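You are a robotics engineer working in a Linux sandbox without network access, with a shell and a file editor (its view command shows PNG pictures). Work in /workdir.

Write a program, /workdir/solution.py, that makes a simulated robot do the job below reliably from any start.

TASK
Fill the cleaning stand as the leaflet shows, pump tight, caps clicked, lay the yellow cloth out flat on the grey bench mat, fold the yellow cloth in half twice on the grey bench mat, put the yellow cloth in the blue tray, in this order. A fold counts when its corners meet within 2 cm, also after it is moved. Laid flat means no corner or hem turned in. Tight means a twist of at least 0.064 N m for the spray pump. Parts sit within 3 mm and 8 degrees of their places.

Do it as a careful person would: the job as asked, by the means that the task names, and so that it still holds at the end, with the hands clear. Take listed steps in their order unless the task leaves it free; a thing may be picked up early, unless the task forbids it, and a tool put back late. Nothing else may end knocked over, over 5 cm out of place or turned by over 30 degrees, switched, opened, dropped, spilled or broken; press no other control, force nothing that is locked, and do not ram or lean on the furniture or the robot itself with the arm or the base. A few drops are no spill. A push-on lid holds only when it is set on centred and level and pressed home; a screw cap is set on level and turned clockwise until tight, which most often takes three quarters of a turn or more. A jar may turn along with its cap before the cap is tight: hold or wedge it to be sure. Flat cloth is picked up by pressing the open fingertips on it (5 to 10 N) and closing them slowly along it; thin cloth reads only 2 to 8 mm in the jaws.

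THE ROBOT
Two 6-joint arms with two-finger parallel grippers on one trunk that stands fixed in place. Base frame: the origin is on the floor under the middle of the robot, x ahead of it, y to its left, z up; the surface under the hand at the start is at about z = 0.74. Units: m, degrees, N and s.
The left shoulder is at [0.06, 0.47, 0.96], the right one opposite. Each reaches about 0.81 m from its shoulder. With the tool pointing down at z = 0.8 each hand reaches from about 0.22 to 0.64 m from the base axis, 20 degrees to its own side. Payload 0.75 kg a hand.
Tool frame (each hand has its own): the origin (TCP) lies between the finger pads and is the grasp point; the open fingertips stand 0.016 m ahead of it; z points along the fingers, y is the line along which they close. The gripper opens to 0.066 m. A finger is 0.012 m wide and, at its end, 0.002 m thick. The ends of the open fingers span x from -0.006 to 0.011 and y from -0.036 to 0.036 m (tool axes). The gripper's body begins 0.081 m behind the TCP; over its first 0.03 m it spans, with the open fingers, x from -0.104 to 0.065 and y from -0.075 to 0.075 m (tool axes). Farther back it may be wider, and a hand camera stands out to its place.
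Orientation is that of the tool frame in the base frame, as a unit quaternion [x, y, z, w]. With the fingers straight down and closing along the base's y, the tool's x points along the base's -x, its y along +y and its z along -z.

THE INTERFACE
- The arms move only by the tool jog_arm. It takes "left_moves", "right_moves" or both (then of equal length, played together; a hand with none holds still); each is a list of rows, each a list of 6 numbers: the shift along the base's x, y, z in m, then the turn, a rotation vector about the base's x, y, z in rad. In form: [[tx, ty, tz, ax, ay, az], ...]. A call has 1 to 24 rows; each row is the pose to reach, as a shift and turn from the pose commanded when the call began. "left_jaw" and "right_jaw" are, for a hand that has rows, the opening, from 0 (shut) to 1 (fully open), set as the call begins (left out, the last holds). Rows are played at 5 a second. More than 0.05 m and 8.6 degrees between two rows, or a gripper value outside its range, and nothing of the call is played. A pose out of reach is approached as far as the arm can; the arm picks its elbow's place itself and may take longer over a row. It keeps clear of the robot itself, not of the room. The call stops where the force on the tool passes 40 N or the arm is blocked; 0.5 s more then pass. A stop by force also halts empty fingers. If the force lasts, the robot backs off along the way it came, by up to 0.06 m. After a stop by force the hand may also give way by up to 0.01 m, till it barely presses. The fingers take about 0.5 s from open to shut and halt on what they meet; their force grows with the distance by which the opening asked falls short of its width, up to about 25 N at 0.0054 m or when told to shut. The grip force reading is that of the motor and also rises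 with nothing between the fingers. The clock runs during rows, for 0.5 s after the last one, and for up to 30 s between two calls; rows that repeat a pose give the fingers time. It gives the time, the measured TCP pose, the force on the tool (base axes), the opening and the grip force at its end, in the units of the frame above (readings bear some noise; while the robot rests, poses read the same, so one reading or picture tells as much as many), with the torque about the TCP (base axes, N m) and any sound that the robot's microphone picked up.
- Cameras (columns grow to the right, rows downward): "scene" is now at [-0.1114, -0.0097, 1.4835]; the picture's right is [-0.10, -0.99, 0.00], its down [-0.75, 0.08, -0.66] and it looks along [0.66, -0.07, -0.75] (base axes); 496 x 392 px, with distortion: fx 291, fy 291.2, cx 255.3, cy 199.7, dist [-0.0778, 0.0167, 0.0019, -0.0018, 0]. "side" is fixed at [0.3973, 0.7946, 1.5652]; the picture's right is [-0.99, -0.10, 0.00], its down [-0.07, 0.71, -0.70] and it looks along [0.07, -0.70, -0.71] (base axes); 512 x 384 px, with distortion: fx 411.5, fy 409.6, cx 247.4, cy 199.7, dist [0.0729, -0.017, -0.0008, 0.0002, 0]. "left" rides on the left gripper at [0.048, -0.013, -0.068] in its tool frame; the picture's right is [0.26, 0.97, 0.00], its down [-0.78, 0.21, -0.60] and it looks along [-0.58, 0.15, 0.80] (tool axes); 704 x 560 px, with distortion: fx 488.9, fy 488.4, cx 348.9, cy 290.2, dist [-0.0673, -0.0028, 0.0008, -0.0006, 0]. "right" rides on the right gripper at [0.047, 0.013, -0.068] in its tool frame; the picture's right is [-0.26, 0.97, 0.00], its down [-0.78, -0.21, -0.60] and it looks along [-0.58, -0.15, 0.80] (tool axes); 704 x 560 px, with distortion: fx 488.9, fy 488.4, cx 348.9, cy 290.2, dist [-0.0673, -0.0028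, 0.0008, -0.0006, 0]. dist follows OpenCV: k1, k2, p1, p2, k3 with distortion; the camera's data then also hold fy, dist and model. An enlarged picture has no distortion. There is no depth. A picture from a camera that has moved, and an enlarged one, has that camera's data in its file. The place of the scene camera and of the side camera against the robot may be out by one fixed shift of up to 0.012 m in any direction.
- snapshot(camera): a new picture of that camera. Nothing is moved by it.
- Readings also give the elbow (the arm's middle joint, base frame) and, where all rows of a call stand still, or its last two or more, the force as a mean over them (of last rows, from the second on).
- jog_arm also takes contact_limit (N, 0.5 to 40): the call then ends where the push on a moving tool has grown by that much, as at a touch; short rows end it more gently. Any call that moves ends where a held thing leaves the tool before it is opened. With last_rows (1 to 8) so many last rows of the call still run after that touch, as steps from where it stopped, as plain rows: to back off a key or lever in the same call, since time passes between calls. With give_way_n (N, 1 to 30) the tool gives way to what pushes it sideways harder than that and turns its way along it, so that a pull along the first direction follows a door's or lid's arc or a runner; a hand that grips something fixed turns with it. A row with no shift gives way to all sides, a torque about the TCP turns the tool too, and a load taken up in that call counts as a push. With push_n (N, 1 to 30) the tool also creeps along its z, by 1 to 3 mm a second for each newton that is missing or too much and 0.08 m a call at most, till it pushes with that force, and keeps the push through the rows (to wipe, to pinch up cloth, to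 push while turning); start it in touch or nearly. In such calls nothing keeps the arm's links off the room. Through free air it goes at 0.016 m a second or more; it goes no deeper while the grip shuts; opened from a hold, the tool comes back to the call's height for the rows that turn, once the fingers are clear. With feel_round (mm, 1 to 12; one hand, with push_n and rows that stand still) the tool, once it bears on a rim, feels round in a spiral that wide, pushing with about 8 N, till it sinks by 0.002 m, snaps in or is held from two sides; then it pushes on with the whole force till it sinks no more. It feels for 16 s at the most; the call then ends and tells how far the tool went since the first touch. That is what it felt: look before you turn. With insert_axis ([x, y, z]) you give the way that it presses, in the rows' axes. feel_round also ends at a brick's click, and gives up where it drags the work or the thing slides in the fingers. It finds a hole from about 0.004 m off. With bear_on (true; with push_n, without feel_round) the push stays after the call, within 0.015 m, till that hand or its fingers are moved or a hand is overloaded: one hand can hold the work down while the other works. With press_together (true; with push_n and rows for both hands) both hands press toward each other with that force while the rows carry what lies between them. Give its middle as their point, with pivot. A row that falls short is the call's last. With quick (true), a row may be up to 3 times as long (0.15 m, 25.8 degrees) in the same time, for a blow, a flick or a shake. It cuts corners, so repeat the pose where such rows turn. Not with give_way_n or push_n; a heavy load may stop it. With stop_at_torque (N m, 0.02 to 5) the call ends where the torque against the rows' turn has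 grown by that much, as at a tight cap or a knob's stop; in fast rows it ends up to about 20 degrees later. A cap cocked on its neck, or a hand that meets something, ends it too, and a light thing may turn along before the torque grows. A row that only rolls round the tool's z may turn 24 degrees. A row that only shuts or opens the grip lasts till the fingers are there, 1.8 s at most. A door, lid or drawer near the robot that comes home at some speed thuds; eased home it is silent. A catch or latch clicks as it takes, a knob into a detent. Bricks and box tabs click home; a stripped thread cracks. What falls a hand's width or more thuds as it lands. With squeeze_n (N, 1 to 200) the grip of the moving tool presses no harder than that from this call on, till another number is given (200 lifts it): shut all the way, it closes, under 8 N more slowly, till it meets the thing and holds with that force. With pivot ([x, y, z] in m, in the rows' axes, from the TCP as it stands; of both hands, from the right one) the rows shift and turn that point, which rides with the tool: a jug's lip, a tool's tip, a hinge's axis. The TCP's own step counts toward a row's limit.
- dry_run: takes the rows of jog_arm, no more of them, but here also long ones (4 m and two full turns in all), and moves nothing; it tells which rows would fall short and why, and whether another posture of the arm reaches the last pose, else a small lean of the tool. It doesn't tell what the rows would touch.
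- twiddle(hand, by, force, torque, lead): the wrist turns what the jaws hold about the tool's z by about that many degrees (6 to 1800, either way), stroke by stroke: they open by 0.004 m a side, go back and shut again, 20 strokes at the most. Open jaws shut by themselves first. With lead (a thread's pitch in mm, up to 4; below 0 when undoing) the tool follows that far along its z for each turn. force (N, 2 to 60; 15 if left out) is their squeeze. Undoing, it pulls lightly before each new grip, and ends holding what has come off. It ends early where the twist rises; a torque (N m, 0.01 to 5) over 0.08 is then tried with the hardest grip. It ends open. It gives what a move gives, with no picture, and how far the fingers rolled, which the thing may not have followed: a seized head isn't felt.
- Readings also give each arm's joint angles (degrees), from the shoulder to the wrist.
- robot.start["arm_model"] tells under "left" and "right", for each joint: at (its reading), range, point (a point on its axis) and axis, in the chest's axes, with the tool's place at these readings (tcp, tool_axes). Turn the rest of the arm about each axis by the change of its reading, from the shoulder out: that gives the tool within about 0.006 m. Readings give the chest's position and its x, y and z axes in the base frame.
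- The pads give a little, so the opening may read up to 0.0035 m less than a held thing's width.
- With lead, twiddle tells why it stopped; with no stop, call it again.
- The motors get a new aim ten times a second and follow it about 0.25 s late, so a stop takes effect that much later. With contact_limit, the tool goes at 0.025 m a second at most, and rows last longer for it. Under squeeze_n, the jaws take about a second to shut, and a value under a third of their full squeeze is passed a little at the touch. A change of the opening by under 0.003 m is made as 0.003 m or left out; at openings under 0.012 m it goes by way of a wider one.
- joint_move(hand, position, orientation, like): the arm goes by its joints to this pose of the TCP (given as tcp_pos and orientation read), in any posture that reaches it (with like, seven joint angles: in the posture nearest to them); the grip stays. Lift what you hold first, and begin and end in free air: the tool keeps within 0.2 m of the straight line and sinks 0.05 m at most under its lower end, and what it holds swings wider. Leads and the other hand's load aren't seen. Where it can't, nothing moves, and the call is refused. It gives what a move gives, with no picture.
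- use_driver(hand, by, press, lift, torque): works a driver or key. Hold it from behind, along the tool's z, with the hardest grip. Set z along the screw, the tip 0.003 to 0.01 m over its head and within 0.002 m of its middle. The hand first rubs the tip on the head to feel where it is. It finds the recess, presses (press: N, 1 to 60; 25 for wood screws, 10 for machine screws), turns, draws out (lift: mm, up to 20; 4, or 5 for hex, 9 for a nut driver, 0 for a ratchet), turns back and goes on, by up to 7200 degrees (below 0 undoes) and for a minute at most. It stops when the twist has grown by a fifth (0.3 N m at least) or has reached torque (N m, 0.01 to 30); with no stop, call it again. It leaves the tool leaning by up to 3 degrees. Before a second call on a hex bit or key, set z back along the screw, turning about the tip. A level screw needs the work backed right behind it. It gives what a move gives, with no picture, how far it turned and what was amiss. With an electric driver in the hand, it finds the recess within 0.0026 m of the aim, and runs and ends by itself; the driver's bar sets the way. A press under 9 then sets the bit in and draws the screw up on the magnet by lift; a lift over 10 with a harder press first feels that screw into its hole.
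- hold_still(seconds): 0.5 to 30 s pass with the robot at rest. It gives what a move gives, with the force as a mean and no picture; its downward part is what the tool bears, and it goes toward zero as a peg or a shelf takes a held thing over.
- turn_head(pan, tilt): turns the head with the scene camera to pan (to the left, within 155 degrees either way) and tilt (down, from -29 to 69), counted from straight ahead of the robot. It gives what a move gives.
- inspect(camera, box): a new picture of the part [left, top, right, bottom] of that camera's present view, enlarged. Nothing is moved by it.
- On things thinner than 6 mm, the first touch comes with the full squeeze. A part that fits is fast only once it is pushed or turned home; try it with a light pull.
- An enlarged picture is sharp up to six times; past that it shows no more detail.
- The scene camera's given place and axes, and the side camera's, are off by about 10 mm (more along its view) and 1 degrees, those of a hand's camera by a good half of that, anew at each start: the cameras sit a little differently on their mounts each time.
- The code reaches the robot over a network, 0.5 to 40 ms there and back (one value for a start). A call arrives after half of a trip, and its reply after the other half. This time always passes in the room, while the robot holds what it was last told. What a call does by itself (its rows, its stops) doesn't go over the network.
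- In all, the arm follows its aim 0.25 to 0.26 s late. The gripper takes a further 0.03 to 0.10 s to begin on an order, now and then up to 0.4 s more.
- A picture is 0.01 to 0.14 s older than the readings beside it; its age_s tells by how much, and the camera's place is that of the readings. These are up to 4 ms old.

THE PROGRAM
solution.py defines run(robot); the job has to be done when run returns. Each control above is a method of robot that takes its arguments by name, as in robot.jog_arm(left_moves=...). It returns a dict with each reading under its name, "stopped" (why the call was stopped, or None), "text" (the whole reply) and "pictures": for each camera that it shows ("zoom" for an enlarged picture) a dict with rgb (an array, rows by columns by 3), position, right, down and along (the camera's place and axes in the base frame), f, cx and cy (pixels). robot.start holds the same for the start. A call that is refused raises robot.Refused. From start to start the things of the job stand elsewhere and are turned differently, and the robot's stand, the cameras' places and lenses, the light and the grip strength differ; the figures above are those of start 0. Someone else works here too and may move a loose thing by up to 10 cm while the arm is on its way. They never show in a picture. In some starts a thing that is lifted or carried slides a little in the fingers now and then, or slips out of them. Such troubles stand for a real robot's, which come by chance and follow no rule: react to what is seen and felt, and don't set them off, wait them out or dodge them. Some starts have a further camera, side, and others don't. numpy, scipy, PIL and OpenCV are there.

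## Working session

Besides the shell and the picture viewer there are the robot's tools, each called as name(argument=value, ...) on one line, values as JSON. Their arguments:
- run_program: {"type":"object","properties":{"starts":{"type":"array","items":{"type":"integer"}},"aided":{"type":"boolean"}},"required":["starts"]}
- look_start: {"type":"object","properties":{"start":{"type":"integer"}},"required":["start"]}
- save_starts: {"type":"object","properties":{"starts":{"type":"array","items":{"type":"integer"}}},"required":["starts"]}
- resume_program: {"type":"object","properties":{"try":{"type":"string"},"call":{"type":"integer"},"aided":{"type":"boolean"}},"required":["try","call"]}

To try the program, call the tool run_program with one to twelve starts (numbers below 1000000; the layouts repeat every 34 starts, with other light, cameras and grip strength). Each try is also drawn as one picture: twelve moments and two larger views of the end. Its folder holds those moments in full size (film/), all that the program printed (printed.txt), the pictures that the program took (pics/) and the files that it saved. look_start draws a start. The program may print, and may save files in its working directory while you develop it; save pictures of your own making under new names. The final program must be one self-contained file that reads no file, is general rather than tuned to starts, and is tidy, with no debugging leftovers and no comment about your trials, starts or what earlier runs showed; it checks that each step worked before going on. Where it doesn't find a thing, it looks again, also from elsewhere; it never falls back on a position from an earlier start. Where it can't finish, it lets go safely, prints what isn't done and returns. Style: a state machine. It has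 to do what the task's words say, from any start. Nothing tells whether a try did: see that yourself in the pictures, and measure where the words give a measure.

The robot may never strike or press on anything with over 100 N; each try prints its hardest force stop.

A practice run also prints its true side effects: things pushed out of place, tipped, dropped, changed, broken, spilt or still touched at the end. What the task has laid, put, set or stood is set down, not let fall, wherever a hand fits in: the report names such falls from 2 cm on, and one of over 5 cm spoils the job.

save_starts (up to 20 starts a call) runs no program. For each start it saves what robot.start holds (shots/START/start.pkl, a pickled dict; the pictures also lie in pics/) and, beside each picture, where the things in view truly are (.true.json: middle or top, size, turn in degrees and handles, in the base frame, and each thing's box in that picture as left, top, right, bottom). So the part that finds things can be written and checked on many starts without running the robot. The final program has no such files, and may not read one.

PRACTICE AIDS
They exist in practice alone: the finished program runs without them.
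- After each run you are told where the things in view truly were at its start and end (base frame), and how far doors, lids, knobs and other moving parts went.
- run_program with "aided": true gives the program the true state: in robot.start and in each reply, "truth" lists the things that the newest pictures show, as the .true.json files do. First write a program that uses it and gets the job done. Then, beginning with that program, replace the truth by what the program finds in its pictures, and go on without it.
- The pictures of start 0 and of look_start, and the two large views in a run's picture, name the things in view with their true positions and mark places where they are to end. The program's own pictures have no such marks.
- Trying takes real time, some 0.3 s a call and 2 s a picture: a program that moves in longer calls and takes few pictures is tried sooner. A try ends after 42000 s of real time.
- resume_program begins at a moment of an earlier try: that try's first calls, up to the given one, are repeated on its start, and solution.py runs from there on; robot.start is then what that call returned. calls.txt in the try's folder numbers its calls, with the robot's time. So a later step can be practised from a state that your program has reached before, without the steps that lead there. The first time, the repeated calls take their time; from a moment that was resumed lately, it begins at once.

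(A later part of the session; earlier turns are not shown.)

```bash
cd /workdir; for s in 4 7 18 21; do grep -v "  < " runs/007_start$s/notes.txt | sed 's/err.*F/F/' | cut -c1-130 | grep -v cal; done; python3 dev/mont.py out/m1.png 7 280 $(for s in 4 7 18 21; do ls runs/007_start$s/img/* | tail -13 | head -7; done)
```

```text
[25 28s] LOOK begin 0.37 [ 42.8  -3.9  74.3  48.6 -11.8  74.3  57.1 -22.   74.3  31.9 -14.6  74.3]
[25 28s] pinch 3 (0, 0.02, 0.04) tilt 0.0
[29 34s] down p [ 340.46 -137.89  758.65] F [ -8.6 -10.9  13. ] w 0.04
[34 39s] shut p [ 343.21 -135.25  759.09] F [-6.6 -8.6  9.6] w 0.0043
[36 41s] lift p [ 338.93 -140.59  816.91] F [-1.5 -1.9 -8.6] w 0.0041
[39 45s] top p [ 421.67 -133.63 1121.86] F [-7.4 -8.1 -7.2] w 0.0041
[40 45s] LOOK hang 0.16 [ 40.8 -20.5  89.   44.  -10.8  74.3  46.9 -16.8  85.2  42.9 -12.4 109.7]
[42 52s] laid p [ 298.8  -158.21  777.91] F [3.4 2.2 4.7] w 0.0041
[46 58s] LOOK laid 0.5 [ 48.3 -19.3  75.   50.4 -11.7  74.3  46.3 -22.8  74.3  26.9 -20.1  75.4]
[46 58s] pinch 2 (0, 0.02, 0.04) tilt 0.0
[50 63s] down p [ 463.53 -206.55  760.86] F [-8.9 -7.  14.7] w 0.0397
[55 68s] shut p [ 463.95 -201.08  760.76] F [ 0.4  0.8 14. ] w 0.0043
[57 69s] lift p [ 464.54 -210.26  815.55] F [-1.5 -0.5 -8.1] w 0.0041
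[60 74s] top p [ 417.44 -126.49 1123.86] F [8.3 5.7 1. ] w 0.0038
[61 74s] LOOK hang 0.12 [ 43.9 -16.1 108.5  43.3  -7.6  83.9  41.  -13.5  76.9  42.7 -19.3  94.2]
[63 81s] laid p [ 298.87 -157.15  779.1 ] F [2.9 3.2 4.8] w 0.0041
[67 86s] LOOK laid 0.38 [ 33.3 -23.1  74.3  52.5  -3.3  75.7  50.  -13.6  74.3  39.7 -17.   74.3]
[67 86s] END wall 580 cpu 6
[25 28s] LOOK begin 0.36 [ 47.9 -11.2  74.3  56.1 -19.5  74.3  65.  -28.6  74.3  40.5 -24.   74.3]
[25 28s] pinch 3 (1, 0.02, 0.05) tilt 0.0
[29 34s] down p [ 428.64 -230.26  759.64] F [-12.1  -8.2  11.6] w 0.0501
[34 43s] shut p [ 431.13 -227.71  759.6 ] F [-5.5 -4.5 10.9] w 0.0058
[36 44s] lift p [ 426.83 -232.53  815.32] F [-2.8 -0.5 -8.8] w 0.0054
[39 49s] top p [ 419.16 -197.37 1120.61] F [ 1.3 -0.6 -8.2] w 0.0054
[40 49s] LOOK hang 0.18 [ 41.6 -24.2  86.9  46.9 -12.5  74.3  40.5 -26.   85.5  40.7 -20.2 109.9]
[42 56s] laid p [ 297.54 -227.04  778.47] F [3.3 1.8 6.1] w 0.0054
[46 62s] LOOK laid 0.43 [ 52.3 -23.4  74.9  52.2 -10.6  74.3  49.7 -18.8  74.3  27.1 -22.1  74.3]
[46 62s] pinch 2 (1, 0.02, 0.05) tilt 0.0
[50 67s] down p [ 482.77 -185.67  765.8 ] F [-11.7 -10.2  19.3] w 0.0499
[55 72s] shut p [ 484.85 -179.8   765.8 ] F [-1.4 -1.1 15.1] w 0.0082
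[57 74s] lift p [ 481.91 -191.    815.51] F [-2.1 -0.9 -8.5] w 0.0074
[60 78s] top p [ 417.77 -186.28 1123.69] F [ 3.1  3.7 -3.5] w 0.007
[61 78s] LOOK hang 0.17 [ 47.6 -16.8 110.4  50.6 -14.1  95.3  48.  -16.3 100.6  38.5 -23.3  91.9]
[63 85s] laid p [ 301.36 -213.75  782.59] F [ 6.8  3.9 10. ] w 0.007
[67 91s] LOOK laid 0.25 [ 35.5 -20.7  78.4  45.  -16.9  74.4  40.4 -18.8  74.8  36.  -24.4  74.3]
[67 91s] END wall 651 cpu 5
[25 29s] LOOK begin 0.37 [ 39.6 -11.5  74.3  46.5 -19.1  74.3  56.1 -28.7  76.6  30.5 -24.8  74.3]
[25 29s] pinch 3 (0, 0.035, 0.04) tilt 0.0
[29 36s] down p [ 338.84 -233.11  758.84] F [-2.  -1.7 19.4] w 0.0402
[34 41s] shut p [ 341.05 -231.28  759.82] F [-2.3 -3.   3.4] w 0.0045
[36 42s] lift p [ 336.14 -234.54  816.21] F [ 0.1  0.4 -8.7] w 0.0043
[39 47s] top p [ 419.21 -207.2  1117.69] F [-7.3 -6.9 -7. ] w 0.0042
[40 47s] LOOK hang 0.15 [ 39.4 -19.1  88.4  46.3 -21.9  74.3  44.1 -25.   85.9  42.6 -18.  107.9]
[42 54s] laid p [ 296.01 -237.37  776.75] F [2.  1.1 5.5] w 0.0042
[46 59s] LOOK laid 0.45 [ 45.  -15.   74.3  51.5 -21.9  74.3  36.7 -20.3  74.3  23.8 -24.1  74.3]
[46 59s] pinch 2 (0, 0.035, 0.04) tilt 0.0
[50 65s] down p [ 405.6  -208.1   762.67] F [-6.9 -7.2 16.9] w 0.0393
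[55 69s] shut p [ 405.32 -206.08  763.1 ] F [4.  3.7 3.8] w 0.0085
[57 71s] lift p [ 401.1  -213.58  813.98] F [ 2.8  2.  -8.4] w 0.0078
[60 75s] top p [ 419.41 -229.45 1119.91] F [ 2.   0.6 -6.8] w 0.0073
[61 75s] LOOK hang 0.13 [ 50.4 -15.9 103.9  46.7 -16.9  88.2  45.1 -17.4 105.6  42.7 -19.1  95.5]
[63 82s] laid p [ 299.36 -257.45  777.43] F [3.3 2.1 7.4] w 0.0073
[67 88s] LOOK laid 0.28 [ 43.7 -22.3  76.9  49.  -19.8  74.7  32.7 -19.9  74.3  38.2 -23.3  74.5]
[67 88s] END wall 614 cpu 6
[25 27s] LOOK begin 0.35 [ 43.4   4.6  74.3  49.1  -3.4  74.3  56.4 -14.9  76.3  32.8  -4.3  74.3]
[25 27s] pinch 3 (1, 0.012, 0.03) tilt 0.0
[29 33s] down p [346.76 -38.49 762.11] F [-5.  -9.5 14.6] w 0.0302
[34 37s] shut p [349.34 -35.36 762.62] F [-4.2 -7.  11.7] w 0.0
[36 39s] lift p [342.35 -43.19 816.27] F [-0.4 -0.3 -7.2] w 0.0
[39 43s] top p [ 421.54  -45.19 1120.45] F [ -9.4 -12.3  -9.5] w 0.0
[40 43s] LOOK hang 0.35 [ 43.4   4.6  74.3  49.1  -3.4  74.3  55.5 -15.8  76.5  32.7  -3.3  74.3]
[42 50s] laid p [297.71 -74.22 777.35] F [1.9 2.4 3.2] w 0.0
[46 56s] LOOK laid 0.35 [ 43.4   4.6  74.3  49.1  -3.4  74.3  55.5 -15.8  76.5  32.7  -3.3  74.3]
[46 56s] pinch 2 (1, 0.012, 0.03) tilt 0.0
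[50 62s] down p [ 551.94 -151.34  762.02] F [13.6  7.  16.5] w 0.0312
[55 66s] shut p [ 552.64 -150.28  765.18] F [9.1 5.3 1.1] w 0.0026
[57 67s] lift p [ 546.69 -151.85  809.75] F [-0.1 -0.4 -7. ] w 0.0026
[60 72s] top p [ 416.09  -44.92 1113.91] F [ 0.  -0.4 -6.6] w 0.0024
[61 72s] LOOK hang 0.13 [ 35.6   1.1  74.3  43.7   2.2  83.4  42.9  -3.8 110.7  42.6   4.6  82.3]
[63 79s] laid p [296.57 -74.35 769.86] F [1.4 1.3 3.6] w 0.0024
[67 85s] LOOK laid 0.34 [34.3 -0.6 74.3 50.3 -4.  78.6 28.7 -8.8 75.9 56.2 -3.5 74.8]
[67 85s] END wall 443 cpu 5
```

View /workdir/out/m1.png

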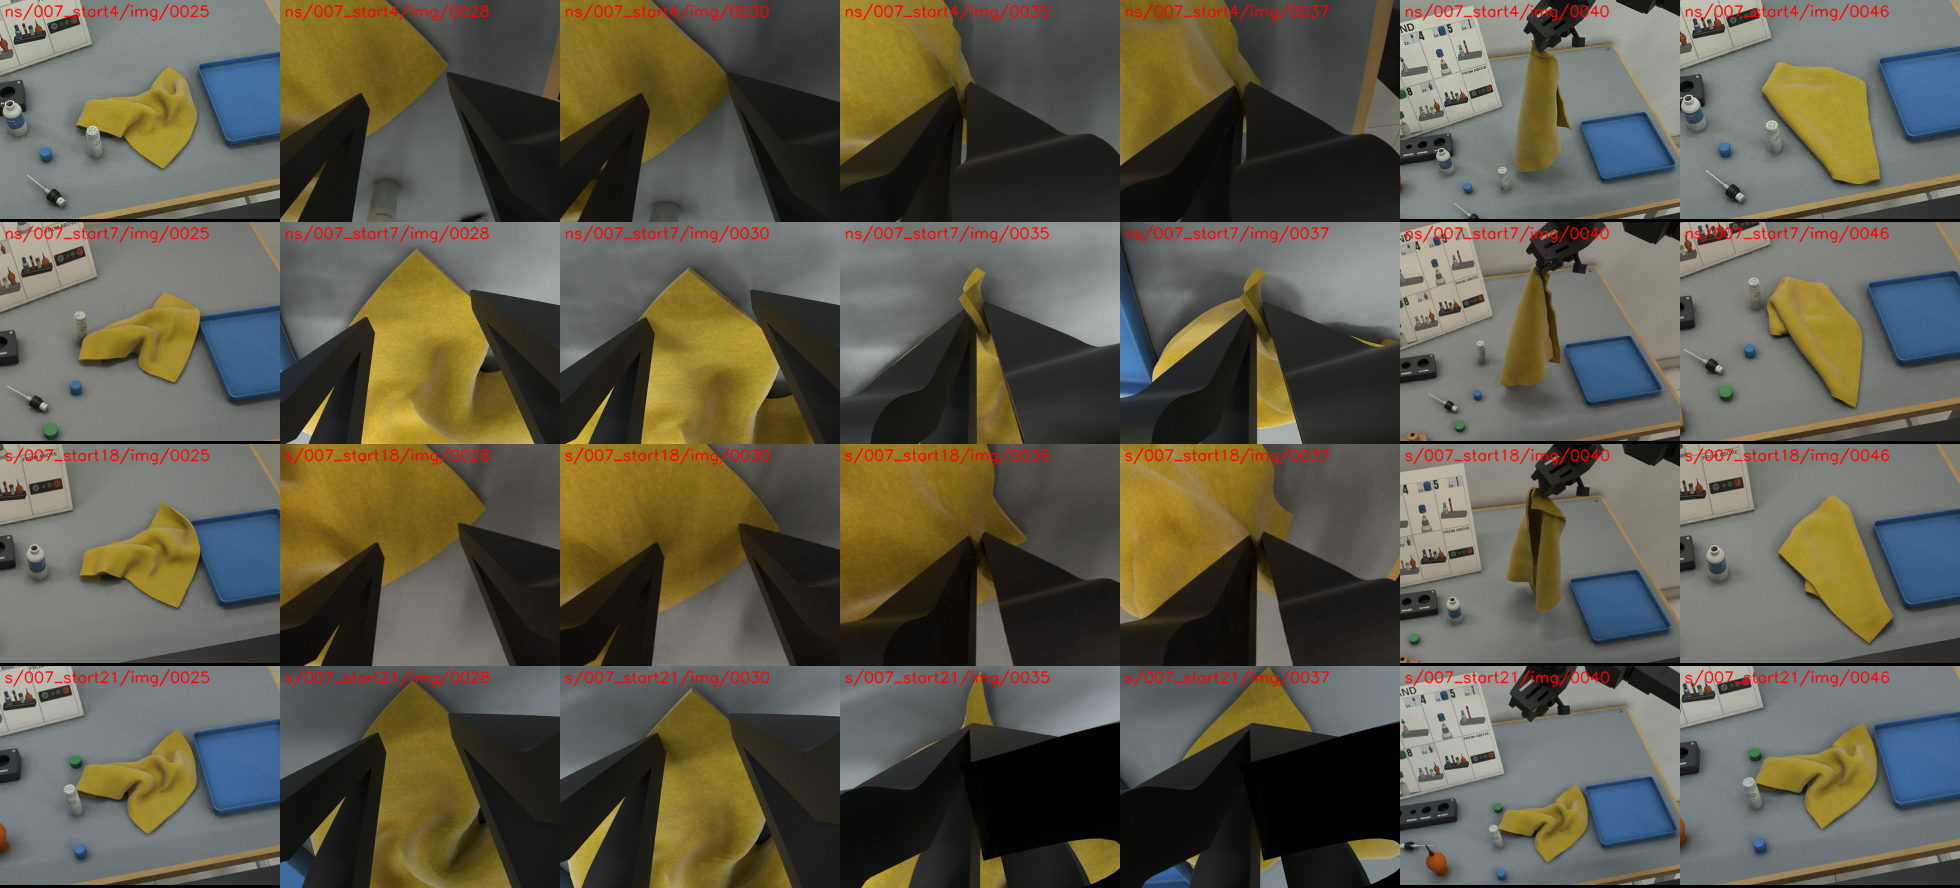

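```bash
cd /workdir
python3 - <<'E'
import re,numpy as np
np.set_printoptions(precision=2,suppress=True,linewidth=200)
for l in open('runs/007_start0/notes.txt'):
    if '[' not in l[3:]: continue
    v=np.array([float(x) for x in re.findall(r'-?\d+\.\d*',l.split(']',1)[1])])
    if len(v)==24: print(l.split(']')[1].split()[0],'%5.2f'%v[0],v[6:12],v[18:])
E
```

```text
start  0.00 [-0.1   0.23  0.6  -0.05  0.46 -0.09] [0.15 0.01 0.83 0.05 0.27 0.12]
zero  0.00 [-0.01  0.27  0.51 -0.06  0.46  0.01] [0.15 0.04 0.76 0.05 0.28 0.12]
zero  0.00 [-0.01  0.32  0.48 -0.06  0.45  0.01] [0.15 0.03 0.76 0.05 0.21 0.12]
zero  0.00 [-0.01  0.34  0.4  -0.05  0.45  0.01] [0.13 0.05 0.69 0.06 0.22 0.14]
hold2  0.00 [ 0.    0.35  0.32 -0.05  0.46  0.01] [0.07 0.12 0.57 0.06 0.21 0.13]
step  0.15 [ 0.12  0.36  0.31 -0.02  0.45  0.11] [0.06 0.33 0.46 0.06 0.2  0.13]
step  0.30 [0.18 0.36 0.3  0.06 0.35 0.12] [0.06 0.44 0.38 0.06 0.2  0.13]
step  0.45 [0.3  0.66 0.13 0.45 0.57 0.22] [0.32 0.51 0.36 0.13 0.2  0.33]
step  0.60 [0.47 0.77 0.13 0.54 0.57 0.22] [0.65 0.71 0.33 0.14 0.28 0.64]
step  0.75 [0.71 0.83 0.09 0.54 0.56 0.51] [0.73 0.92 0.06 0.86 0.58 0.74]
step  0.90 [ 0.77  1.15 -0.09  0.84  0.76  0.93] [ 0.84  0.94 -0.02  0.86  0.59  0.84]
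step  1.05 [ 0.97  1.25 -0.17  0.84  0.66  1.03] [ 1.02  1.23 -0.24  0.95  0.67  0.95]
step  1.20 [ 1.11  1.44 -0.4   0.86  0.94  1.3 ] [ 1.14  1.22 -0.24  0.95  0.68  1.13]
step  1.20 [ 1.11  1.46 -0.47  0.86  0.96  1.3 ] [ 1.16  1.25 -0.31  0.96  0.69  1.13]
step  1.20 [ 1.11  1.46 -0.48  0.86  0.96  1.3 ] [ 1.16  1.31 -0.34  0.96  0.69  1.13]
step  1.20 [ 1.16  1.46 -0.48  0.85  0.95  1.31] [ 1.16  1.31 -0.34  0.96  0.69  1.13]
step  1.05 [ 1.16  1.51 -0.52  0.85  1.03  1.31] [ 1.22  1.31 -0.36  0.95  0.68  1.15]
step  0.90 [ 1.09  1.54 -0.58  0.76  1.06  1.22] [ 1.14  1.32 -0.36  0.94  0.68  1.03]
step  0.75 [ 0.86  1.51 -0.52  0.76  1.05  1.02] [ 0.86  1.3  -0.37  0.95  0.68  0.73]
step  0.60 [ 0.7   1.53 -0.5   0.74  0.66  0.8 ] [ 0.72  1.32 -0.36  0.95  0.68  0.65]
step  0.45 [ 0.58  1.53 -0.49  0.53  0.67  0.71] [ 0.42  1.33 -0.34  0.95  0.6   0.35]
step  0.30 [ 0.41  1.53 -0.49  0.54  0.67  0.49] [ 0.36  1.33 -0.34  0.25  0.5   0.54]
step  0.15 [0.34 1.47 0.01 0.13 0.14 0.42] [ 0.18  1.34 -0.34  0.26  0.49  0.24]
step  0.00 [0.2  1.45 0.09 0.07 0.13 0.32] [ 0.17  1.31 -0.06 -0.05  0.18  0.32]
step -0.15 [ 0.01  1.45  0.09 -0.34  0.14  0.11] [ 0.13  1.31  0.15 -0.05  0.1   0.33]
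step -0.30 [-0.21  1.46  0.11 -0.44  0.03 -0.17] [-0.16  1.32  0.16 -0.06  0.1  -0.48]
step -0.45 [-0.41  1.45  0.21 -0.33 -0.05 -0.38] [-0.25  1.31  0.14 -0.56 -0.03 -0.37]
step -0.60 [-0.43  1.44  0.41 -0.67 -0.35 -0.39] [-0.36  1.32  0.16 -0.57 -0.11 -0.57]
step -0.75 [-0.61  1.42  0.48 -0.67 -0.36 -0.5 ] [-0.47  1.25  0.58 -0.58 -0.6  -0.67]
step -0.90 [-0.69  1.38  0.62 -0.95 -0.34 -0.5 ] [-0.77  1.24  0.66 -0.55 -0.61 -0.95]
step -1.05 [-0.93  1.36  1.11 -0.96 -0.85 -0.79] [-0.95  1.22  0.75 -0.56 -0.61 -1.07]
step -1.20 [-1.12  1.35  1.11 -0.95 -0.84 -0.99] [-1.07  0.82  1.16 -0.86 -1.12 -1.06]
step -1.35 [-1.19  1.13  1.19 -1.55 -0.85 -1.  ] [-1.26  0.74  1.25 -0.85 -1.13 -1.26]
step -1.50 [-1.19  1.05  1.21 -1.65 -0.84 -1.  ] [-1.38  0.71  1.24 -1.36 -1.13 -1.57]
step -1.50 [-1.19  1.05  1.21 -1.65 -0.84 -1.  ] [-1.46  0.64  1.26 -1.34 -1.12 -1.56]
step -1.50 [-1.19  1.02  1.28 -1.65 -0.85 -1.  ] [-1.46  0.64  1.26 -1.35 -1.12 -1.56]
step -1.50 [-1.21  0.96  1.31 -1.66 -0.84 -1.  ] [-1.47  0.64  1.29 -1.35 -1.19 -1.56]
step -1.10 [-1.12  0.96  1.32 -1.47 -0.93 -1.  ] [-1.35  0.6   1.33 -1.36 -1.13 -1.48]
step -0.70 [-0.81  0.96  1.32 -0.95 -0.75 -0.79] [-0.88  0.61  1.25 -1.05 -0.71 -0.66]
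step -0.30 [-0.39  0.95  1.01 -0.64 -0.36 -0.38] [-0.65  0.61  1.13 -0.26 -0.63 -0.59]
step  0.10 [ 0.11  0.95  0.52 -0.44  0.16  0.11] [-0.26  0.63  0.97 -0.07 -0.49 -0.37]
step  0.50 [0.41 0.95 0.31 0.33 0.36 0.69] [0.27 0.62 0.46 0.45 0.2  0.32]
step  0.90 [0.81 1.02 0.08 0.84 0.65 1.1 ] [ 0.62  1.12 -0.34  0.75  1.08  0.54]
step  1.30 [ 1.38  1.22 -0.31  0.85  1.04  1.72] [ 1.33  1.33 -0.43  0.76  1.11  1.14]
step  1.70 [ 1.69  1.64 -0.8   1.26  1.45  2.02] [ 1.36  1.63 -0.65  1.64  1.29  1.32]
step  1.70 [ 1.77  1.66 -0.87  1.25  1.47  2.02] [ 1.36  1.64 -0.73  1.64  1.29  1.32]
step  1.70 [ 1.78  1.66 -0.88  1.25  1.46  2.02] [ 1.37  1.64 -0.74  1.64  1.29  1.32]
step  0.90 [ 1.11  1.65 -0.88  0.75  1.46  1.5 ] [ 1.05  1.63 -0.74  0.95  1.19  0.93]
step  0.10 [ 0.3   1.64 -0.12  0.17  0.43  0.21] [ 0.23  1.64 -0.13  0.34  0.3   0.34]
step -0.70 [-0.5   1.55  0.9  -0.65 -0.55 -0.59] [-0.46  1.44  0.56 -0.52 -0.32 -0.45]
step -1.50 [-1.24  0.84  1.6  -1.36 -1.24 -1.19] [-1.36  0.62  1.35 -1.06 -1.31 -1.67]
step -1.50 [-1.3   0.78  1.63 -1.46 -1.24 -1.2 ] [-1.43  0.61  1.35 -1.15 -1.32 -1.68]
step -1.50 [-1.31  0.75  1.69 -1.46 -1.26 -1.2 ] [-1.43  0.54  1.36 -1.15 -1.32 -1.68]
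```

```bash
cd /workdir
cat > dev/t_cl1.py <<'E'
import numpy as np
from tab import truth
for s in range(34):
    T=truth(s)
    if 'blue tray' in T: t=np.array(T['blue tray']['centre'][:2])
    elif 'grey bench mat' in T: t=np.array(T['grey bench mat']['top'][:2])-[0.15,0.31]
    else: print(s,'?'); continue
    o=[n[-6:] for n in ['spray bottle','swab tube','dust blower','spray pump','blue cap','green cap'] if n in T and T[n]['centre'][1]-t[1]<0.47]
    c=np.array(T['yellow cloth']['own_corners'])
    print(s,t.round(2),'block',(np.array(T['drilled block']['centre'][:2])-t).round(2),o,'d23 %.2f'%np.linalg.norm(c[2]-c[3]),T['yellow cloth']['lies_open'])
E
cd dev; python3 t_cl1.py
```

```text
0 [ 0.5  -0.33] block [-0.13  0.67] ['b tube', 'ue cap'] d23 0.25 0.35
1 [ 0.44 -0.28] block [-0.13  0.57] ['bottle', 'en cap'] d23 0.24 0.33
2 [ 0.44 -0.43] block [-0.01  0.52] ['b tube', 'ue cap'] d23 0.26 0.37
3 [ 0.44 -0.38] block [-0.13  0.62] ['bottle', 'en cap'] d23 0.22 0.32
4 [ 0.44 -0.38] block [-0.14  0.65] ['b tube', 'y pump', 'ue cap'] d23 0.26 0.37
5 [ 0.44 -0.33] block [-0.05  0.65] ['blower', 'en cap'] d23 0.17 0.31
6 [ 0.4  -0.33] block [-0.08  0.6 ] ['blower', 'y pump'] d23 0.26 0.23
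7 [ 0.44 -0.43] block [-0.14  0.57] ['b tube', 'y pump', 'ue cap', 'en cap'] d23 0.25 0.36
8 [ 0.4  -0.43] block [-0.11  0.7 ] ['bottle', 'b tube', 'blower'] d23 0.26 0.35
9 [ 0.44 -0.38] block [-0.14  0.59] ['ue cap', 'en cap'] d23 0.26 0.38
10 [ 0.44 -0.48] block [-0.13  0.66] ['bottle', 'blower', 'ue cap'] d23 0.25 0.24
11 [ 0.44 -0.48] block [-0.11  0.59] ['bottle', 'y pump'] d23 0.23 0.24
12 [ 0.44 -0.28] block [-0.11  0.64] ['bottle', 'ue cap'] d23 0.24 0.36
13 [ 0.44 -0.38] block [-0.15  0.68] ['en cap'] d23 0.25 0.33
14 [ 0.44 -0.38] block [-0.12  0.56] ['y pump', 'en cap'] d23 0.17 0.34
15 [ 0.44 -0.38] block [-0.13  0.54] ['y pump', 'en cap'] d23 0.26 0.24
16 [ 0.5  -0.38] block [-0.14  0.66] ['b tube'] d23 0.25 0.37
17 [ 0.44 -0.38] block [-0.12  0.6 ] [] d23 0.20 0.25
18 [ 0.4  -0.43] block [-0.08  0.59] ['bottle'] d23 0.26 0.37
19 [ 0.44 -0.38] block [-0.15  0.62] ['en cap'] d23 0.22 0.25
20 [ 0.44 -0.38] block [-0.1   0.54] ['b tube', 'y pump', 'ue cap', 'en cap'] d23 0.26 0.38
21 [ 0.44 -0.28] block [-0.13  0.68] ['b tube', 'ue cap', 'en cap'] d23 0.26 0.35
22 [ 0.44 -0.48] block [-0.12  0.58] ['bottle'] d23 0.25 0.24
23 [ 0.44 -0.28] block [-0.15  0.68] ['bottle', 'y pump'] d23 0.25 0.23
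24 [ 0.5  -0.33] block [-0.15  0.54] ['y pump', 'ue cap', 'en cap'] d23 0.22 0.24
25 [ 0.44 -0.53] block [-0.13  0.64] ['bottle'] d23 0.26 0.25
26 [ 0.44 -0.38] block [-0.11  0.57] ['y pump', 'ue cap'] d23 0.26 0.37
27 [ 0.44 -0.33] block [-0.13  0.64] ['en cap'] d23 0.24 0.25
28 [ 0.44 -0.38] block [-0.08  0.65] ['b tube', 'y pump', 'ue cap'] d23 0.21 0.26
29 [ 0.44 -0.48] block [-0.05  0.71] ['b tube', 'en cap'] d23 0.25 0.36
30 [ 0.5  -0.38] block [-0.13  0.56] ['y pump', 'ue cap'] d23 0.26 0.34
31 [ 0.44 -0.38] block [-0.11  0.65] ['bottle'] d23 0.23 0.31
32 [ 0.5  -0.38] block [-0.15  0.68] ['blower'] d23 0.26 0.35
33 [ 0.44 -0.28] block [-0.13  0.62] ['b tube', 'en cap'] d23 0.26 0.37
```

```bash
cd /workdir; cat > dev/e_cloth.py <<'E'
exec(open('/workdir/dev/e_common.py').read())
import os
S=int(os.getcwd().split('start')[-1])
TIP=np.array([0.0035,0,0.016])
def tip_floor(R,w):
    pts=np.array([[x,y,16.2] for x in (-1.5,9) for y in (-w*500,w*500)])*MM
    return (pts@R.T)[:,2].min()
def ok(h,P,bend=20):
    q=inverse(h,P); return q[2]>bend*DEG and abs(q[5])<165*DEG and q[4]<120*DEG
def pinch_pose(h,pt,close,w):
    best=None
    for skew in np.array([0,10,-10,20,-20,30,-30,40,-40])*DEG:
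        yaw=bearing(close)+np.pi/2+skew
        if heading(yaw)@(pt-SHOULDER[h])<0: yaw+=np.pi
        for tilt in np.arange(0,42,2)*DEG:
            R=tool_down(yaw,tilt); p=pt-R@TIP; p[2]=TABLE-tip_floor(R,w)
            if ok(h,Pose(p,R)):
                cost=tilt+1.5*abs(skew)
                if best is None or cost<best[0]: best=(cost,Pose(p,R),tilt/DEG,skew/DEG)
                break
    if best: note('pinch',h,pt*100,'tilt,skew',best[2:])
    return best and best[1]
def held_at(h,tip,R):
    ax=np.cross(unit(at_height(tip-SHOULDER[h],0)),UP)
    for t in np.arange(0,100,1)*DEG:
        R2=turn(ax*t)@R; P=Pose(tip-R2@TIP,R2)
        if ok(h,P,24): return P
    raise Trouble('reach %s %s'%(h,tip))
def upright(R): return turn_between(R[:,2],-UP)@R
def carry(c,tips,Rs,step=0.03):
    """tips: {hand: list of waypoints}; Rs: {hand: list of untilted R}"""
    n=len(next(iter(tips.values()))); paths={h:[] for h in tips}
    cur={h:(c.arms[h].pose.world(TIP),upright(c.arms[h].pose.R)) for h in tips}
    for k in range(n):
        m=int(np.ceil(max(max(length(tips[h][k]-cur[h][0])/step,length(rotvec_of(Rs[h][k]@cur[h][1].T))/(7*DEG)) for h in tips)))or 1
        for h in tips:
            a,b=Pose(*cur[h]),Pose(tips[h][k],Rs[h][k])
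            for s in np.arange(1,m+1)/m:
                x=a.toward(b,s); paths[h].append(held_at(h,x.p,x.R))
            cur[h]=(b.p,b.R)
    c.follow(paths)
def jaws(c,J,rows=1): c.play({h:[c.arms[h].aim]*rows for h in J},J)
def pinch(c,P,w=0.045,depth=0.002):
    c.move_both({h:p.shifted([0,0,0.12]) for h,p in P.items()},0.045,{h:w for h in P})
    c.move_both({h:p.shifted([0,0,0.025]) for h,p in P.items()})
    c.move_both({h:p.shifted([0,0,-depth]) for h,p in P.items()},0.012)
    for h in P: rep(c,h,'down')
    jaws(c,{h:w*0.5 for h in P}); jaws(c,{h:0 for h in P},2)
    c.move_both({h:p.shifted([0,0,0.03]) for h,p in P.items()},0.015)
    note('widths',[c.arms[h].width for h in P])
    return all(c.arms[h].width>0.001 for h in P)
def release(c,H,w=0.025):
    jaws(c,{h:w for h in H},2)
    c.move_both({h:c.arms[h].pose.shifted([0,0,0.05]) for h in H},0.025)
    c.move_both({h:held_at(h,c.arms[h].pose.world(TIP)+[0,0,0.1],upright(c.arms[h].pose.R)) for h in H},0.045)
    c.move_both({h:PARK[h] for h in H},0.047)
def look(c,tag,ctr,r=0.22):
    c.shot('scene',c.box_around('scene',ctr,r)); t=TAP.truth['yellow cloth']; C=np.array(t['own_corners'])
    note('LOOK',tag,t['lies_open'],'top',t['top_z'],C.ravel()*100); return C,np.array(t['centre'])
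def resume_cell(robot,run):
    import harness
    L=harness.read_log(run); 
    robot.start['pictures']=dict({k:dict(v,rgb=np.zeros((560,704,3),np.uint8) if k in HANDS else np.zeros((392,496,3),np.uint8)) for k,v in L[0][1]['pics'].items()})
    for n,e in L:
        for t in e.get('truth',[]):
            if t['name'] not in robot.truth: robot.truth[t['name']]=t
    c=Cell(robot); c.calibration.values=pickle.load(open(run+'/cal.pkl','rb')); pickle.dump(c.calibration.values,open('cal.pkl','wb'))
    for h in HANDS: c.anchor(h,PARK[h].shifted([0,0,0.01]))
    c.shot('scene'); return c
E
cat > dev/e3.py <<'E'
exec(open('/workdir/dev/e_cloth.py').read())
def exp(robot):
    c,st=quick_cal(robot); T=robot.truth
    tx,ty=T['blue tray']['centre'][:2]; xn=tx-0.175; yc=ty+0.285; mid=np.array([xn+0.15,yc,0.74])
    c.move_both(PARK); c.call('turn_head',pan=float(np.degrees(bearing(mid+[0.11,0,0]))),tilt=50); c.shot('scene')
    C,ctr=look(c,'begin',mid)
    def spots(C,ctr):
        along=unit(at_height(C[2]-C[3],0)); inw=np.cross(UP,along); inw*=np.sign(inw@(ctr-C[3]))
        return along,inw,C[3]+along*0.018+inw*0.015,C[2]-along*0.018+inw*0.015
    along,inw,a,b=spots(C,ctr)
    PL=pinch_pose('left',a,inw,0.045)
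    if PL is None:
        pinch(c,{'right':pinch_pose('right',a,inw,0.045)}); R=upright(c.arms['right'].pose.R)
        carry(c,{'right':[np.array([a[0],a[1]+0.1,0.78]),np.array([xn+0.03,ty+0.38,0.75])]},{'right':[R,rot_z(-0.4)@R]}); release(c,['right'])
        C,ctr=look(c,'moved',mid); along,inw,a,b=spots(C,ctr); PL=pinch_pose('left',a,inw,0.045)
    good=pinch(c,{'left':PL,'right':pinch_pose('right',b,inw,0.045)}); look(c,'pinched',mid)
    rot=rot_z(wrap(-np.pi/2-bearing(along))); Rs={h:rot@upright(c.arms[h].pose.R) for h in HANDS}
    def both(*pts,step=0.03): carry(c,{h:[np.array([x,yc+s*sp/2,0.74+z]) for x,z,sp in pts] for h,s in zip(HANDS,(1,-1))},{h:[Rs[h]]*len(pts) for h in HANDS},step)
    both((xn+0.14,0.22,0.23),(xn+0.17,0.34,0.25)); jaws(c,{h:0 for h in HANDS},3); look(c,'hang',np.array([xn+0.17,yc,0.93]),0.24)
    for h in HANDS: rep(c,h,'hang')
    both((xn+0.32,0.33,0.258)); both((xn+0.32,0.30,0.258),(xn+0.02,0.02,0.258),(xn+0.015,0.01,0.258),step=0.025)
    look(c,'down',mid); release(c,HANDS); C,ctr=look(c,'laid',mid)
E
cd dev; python3 mk.py e3.py; (sleep 150; top -b -n 3 -d 20 | grep -A8 "^top" > /workdir/out/top.txt) > /dev/null 2>&1 &
```

```text
(no output)
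```

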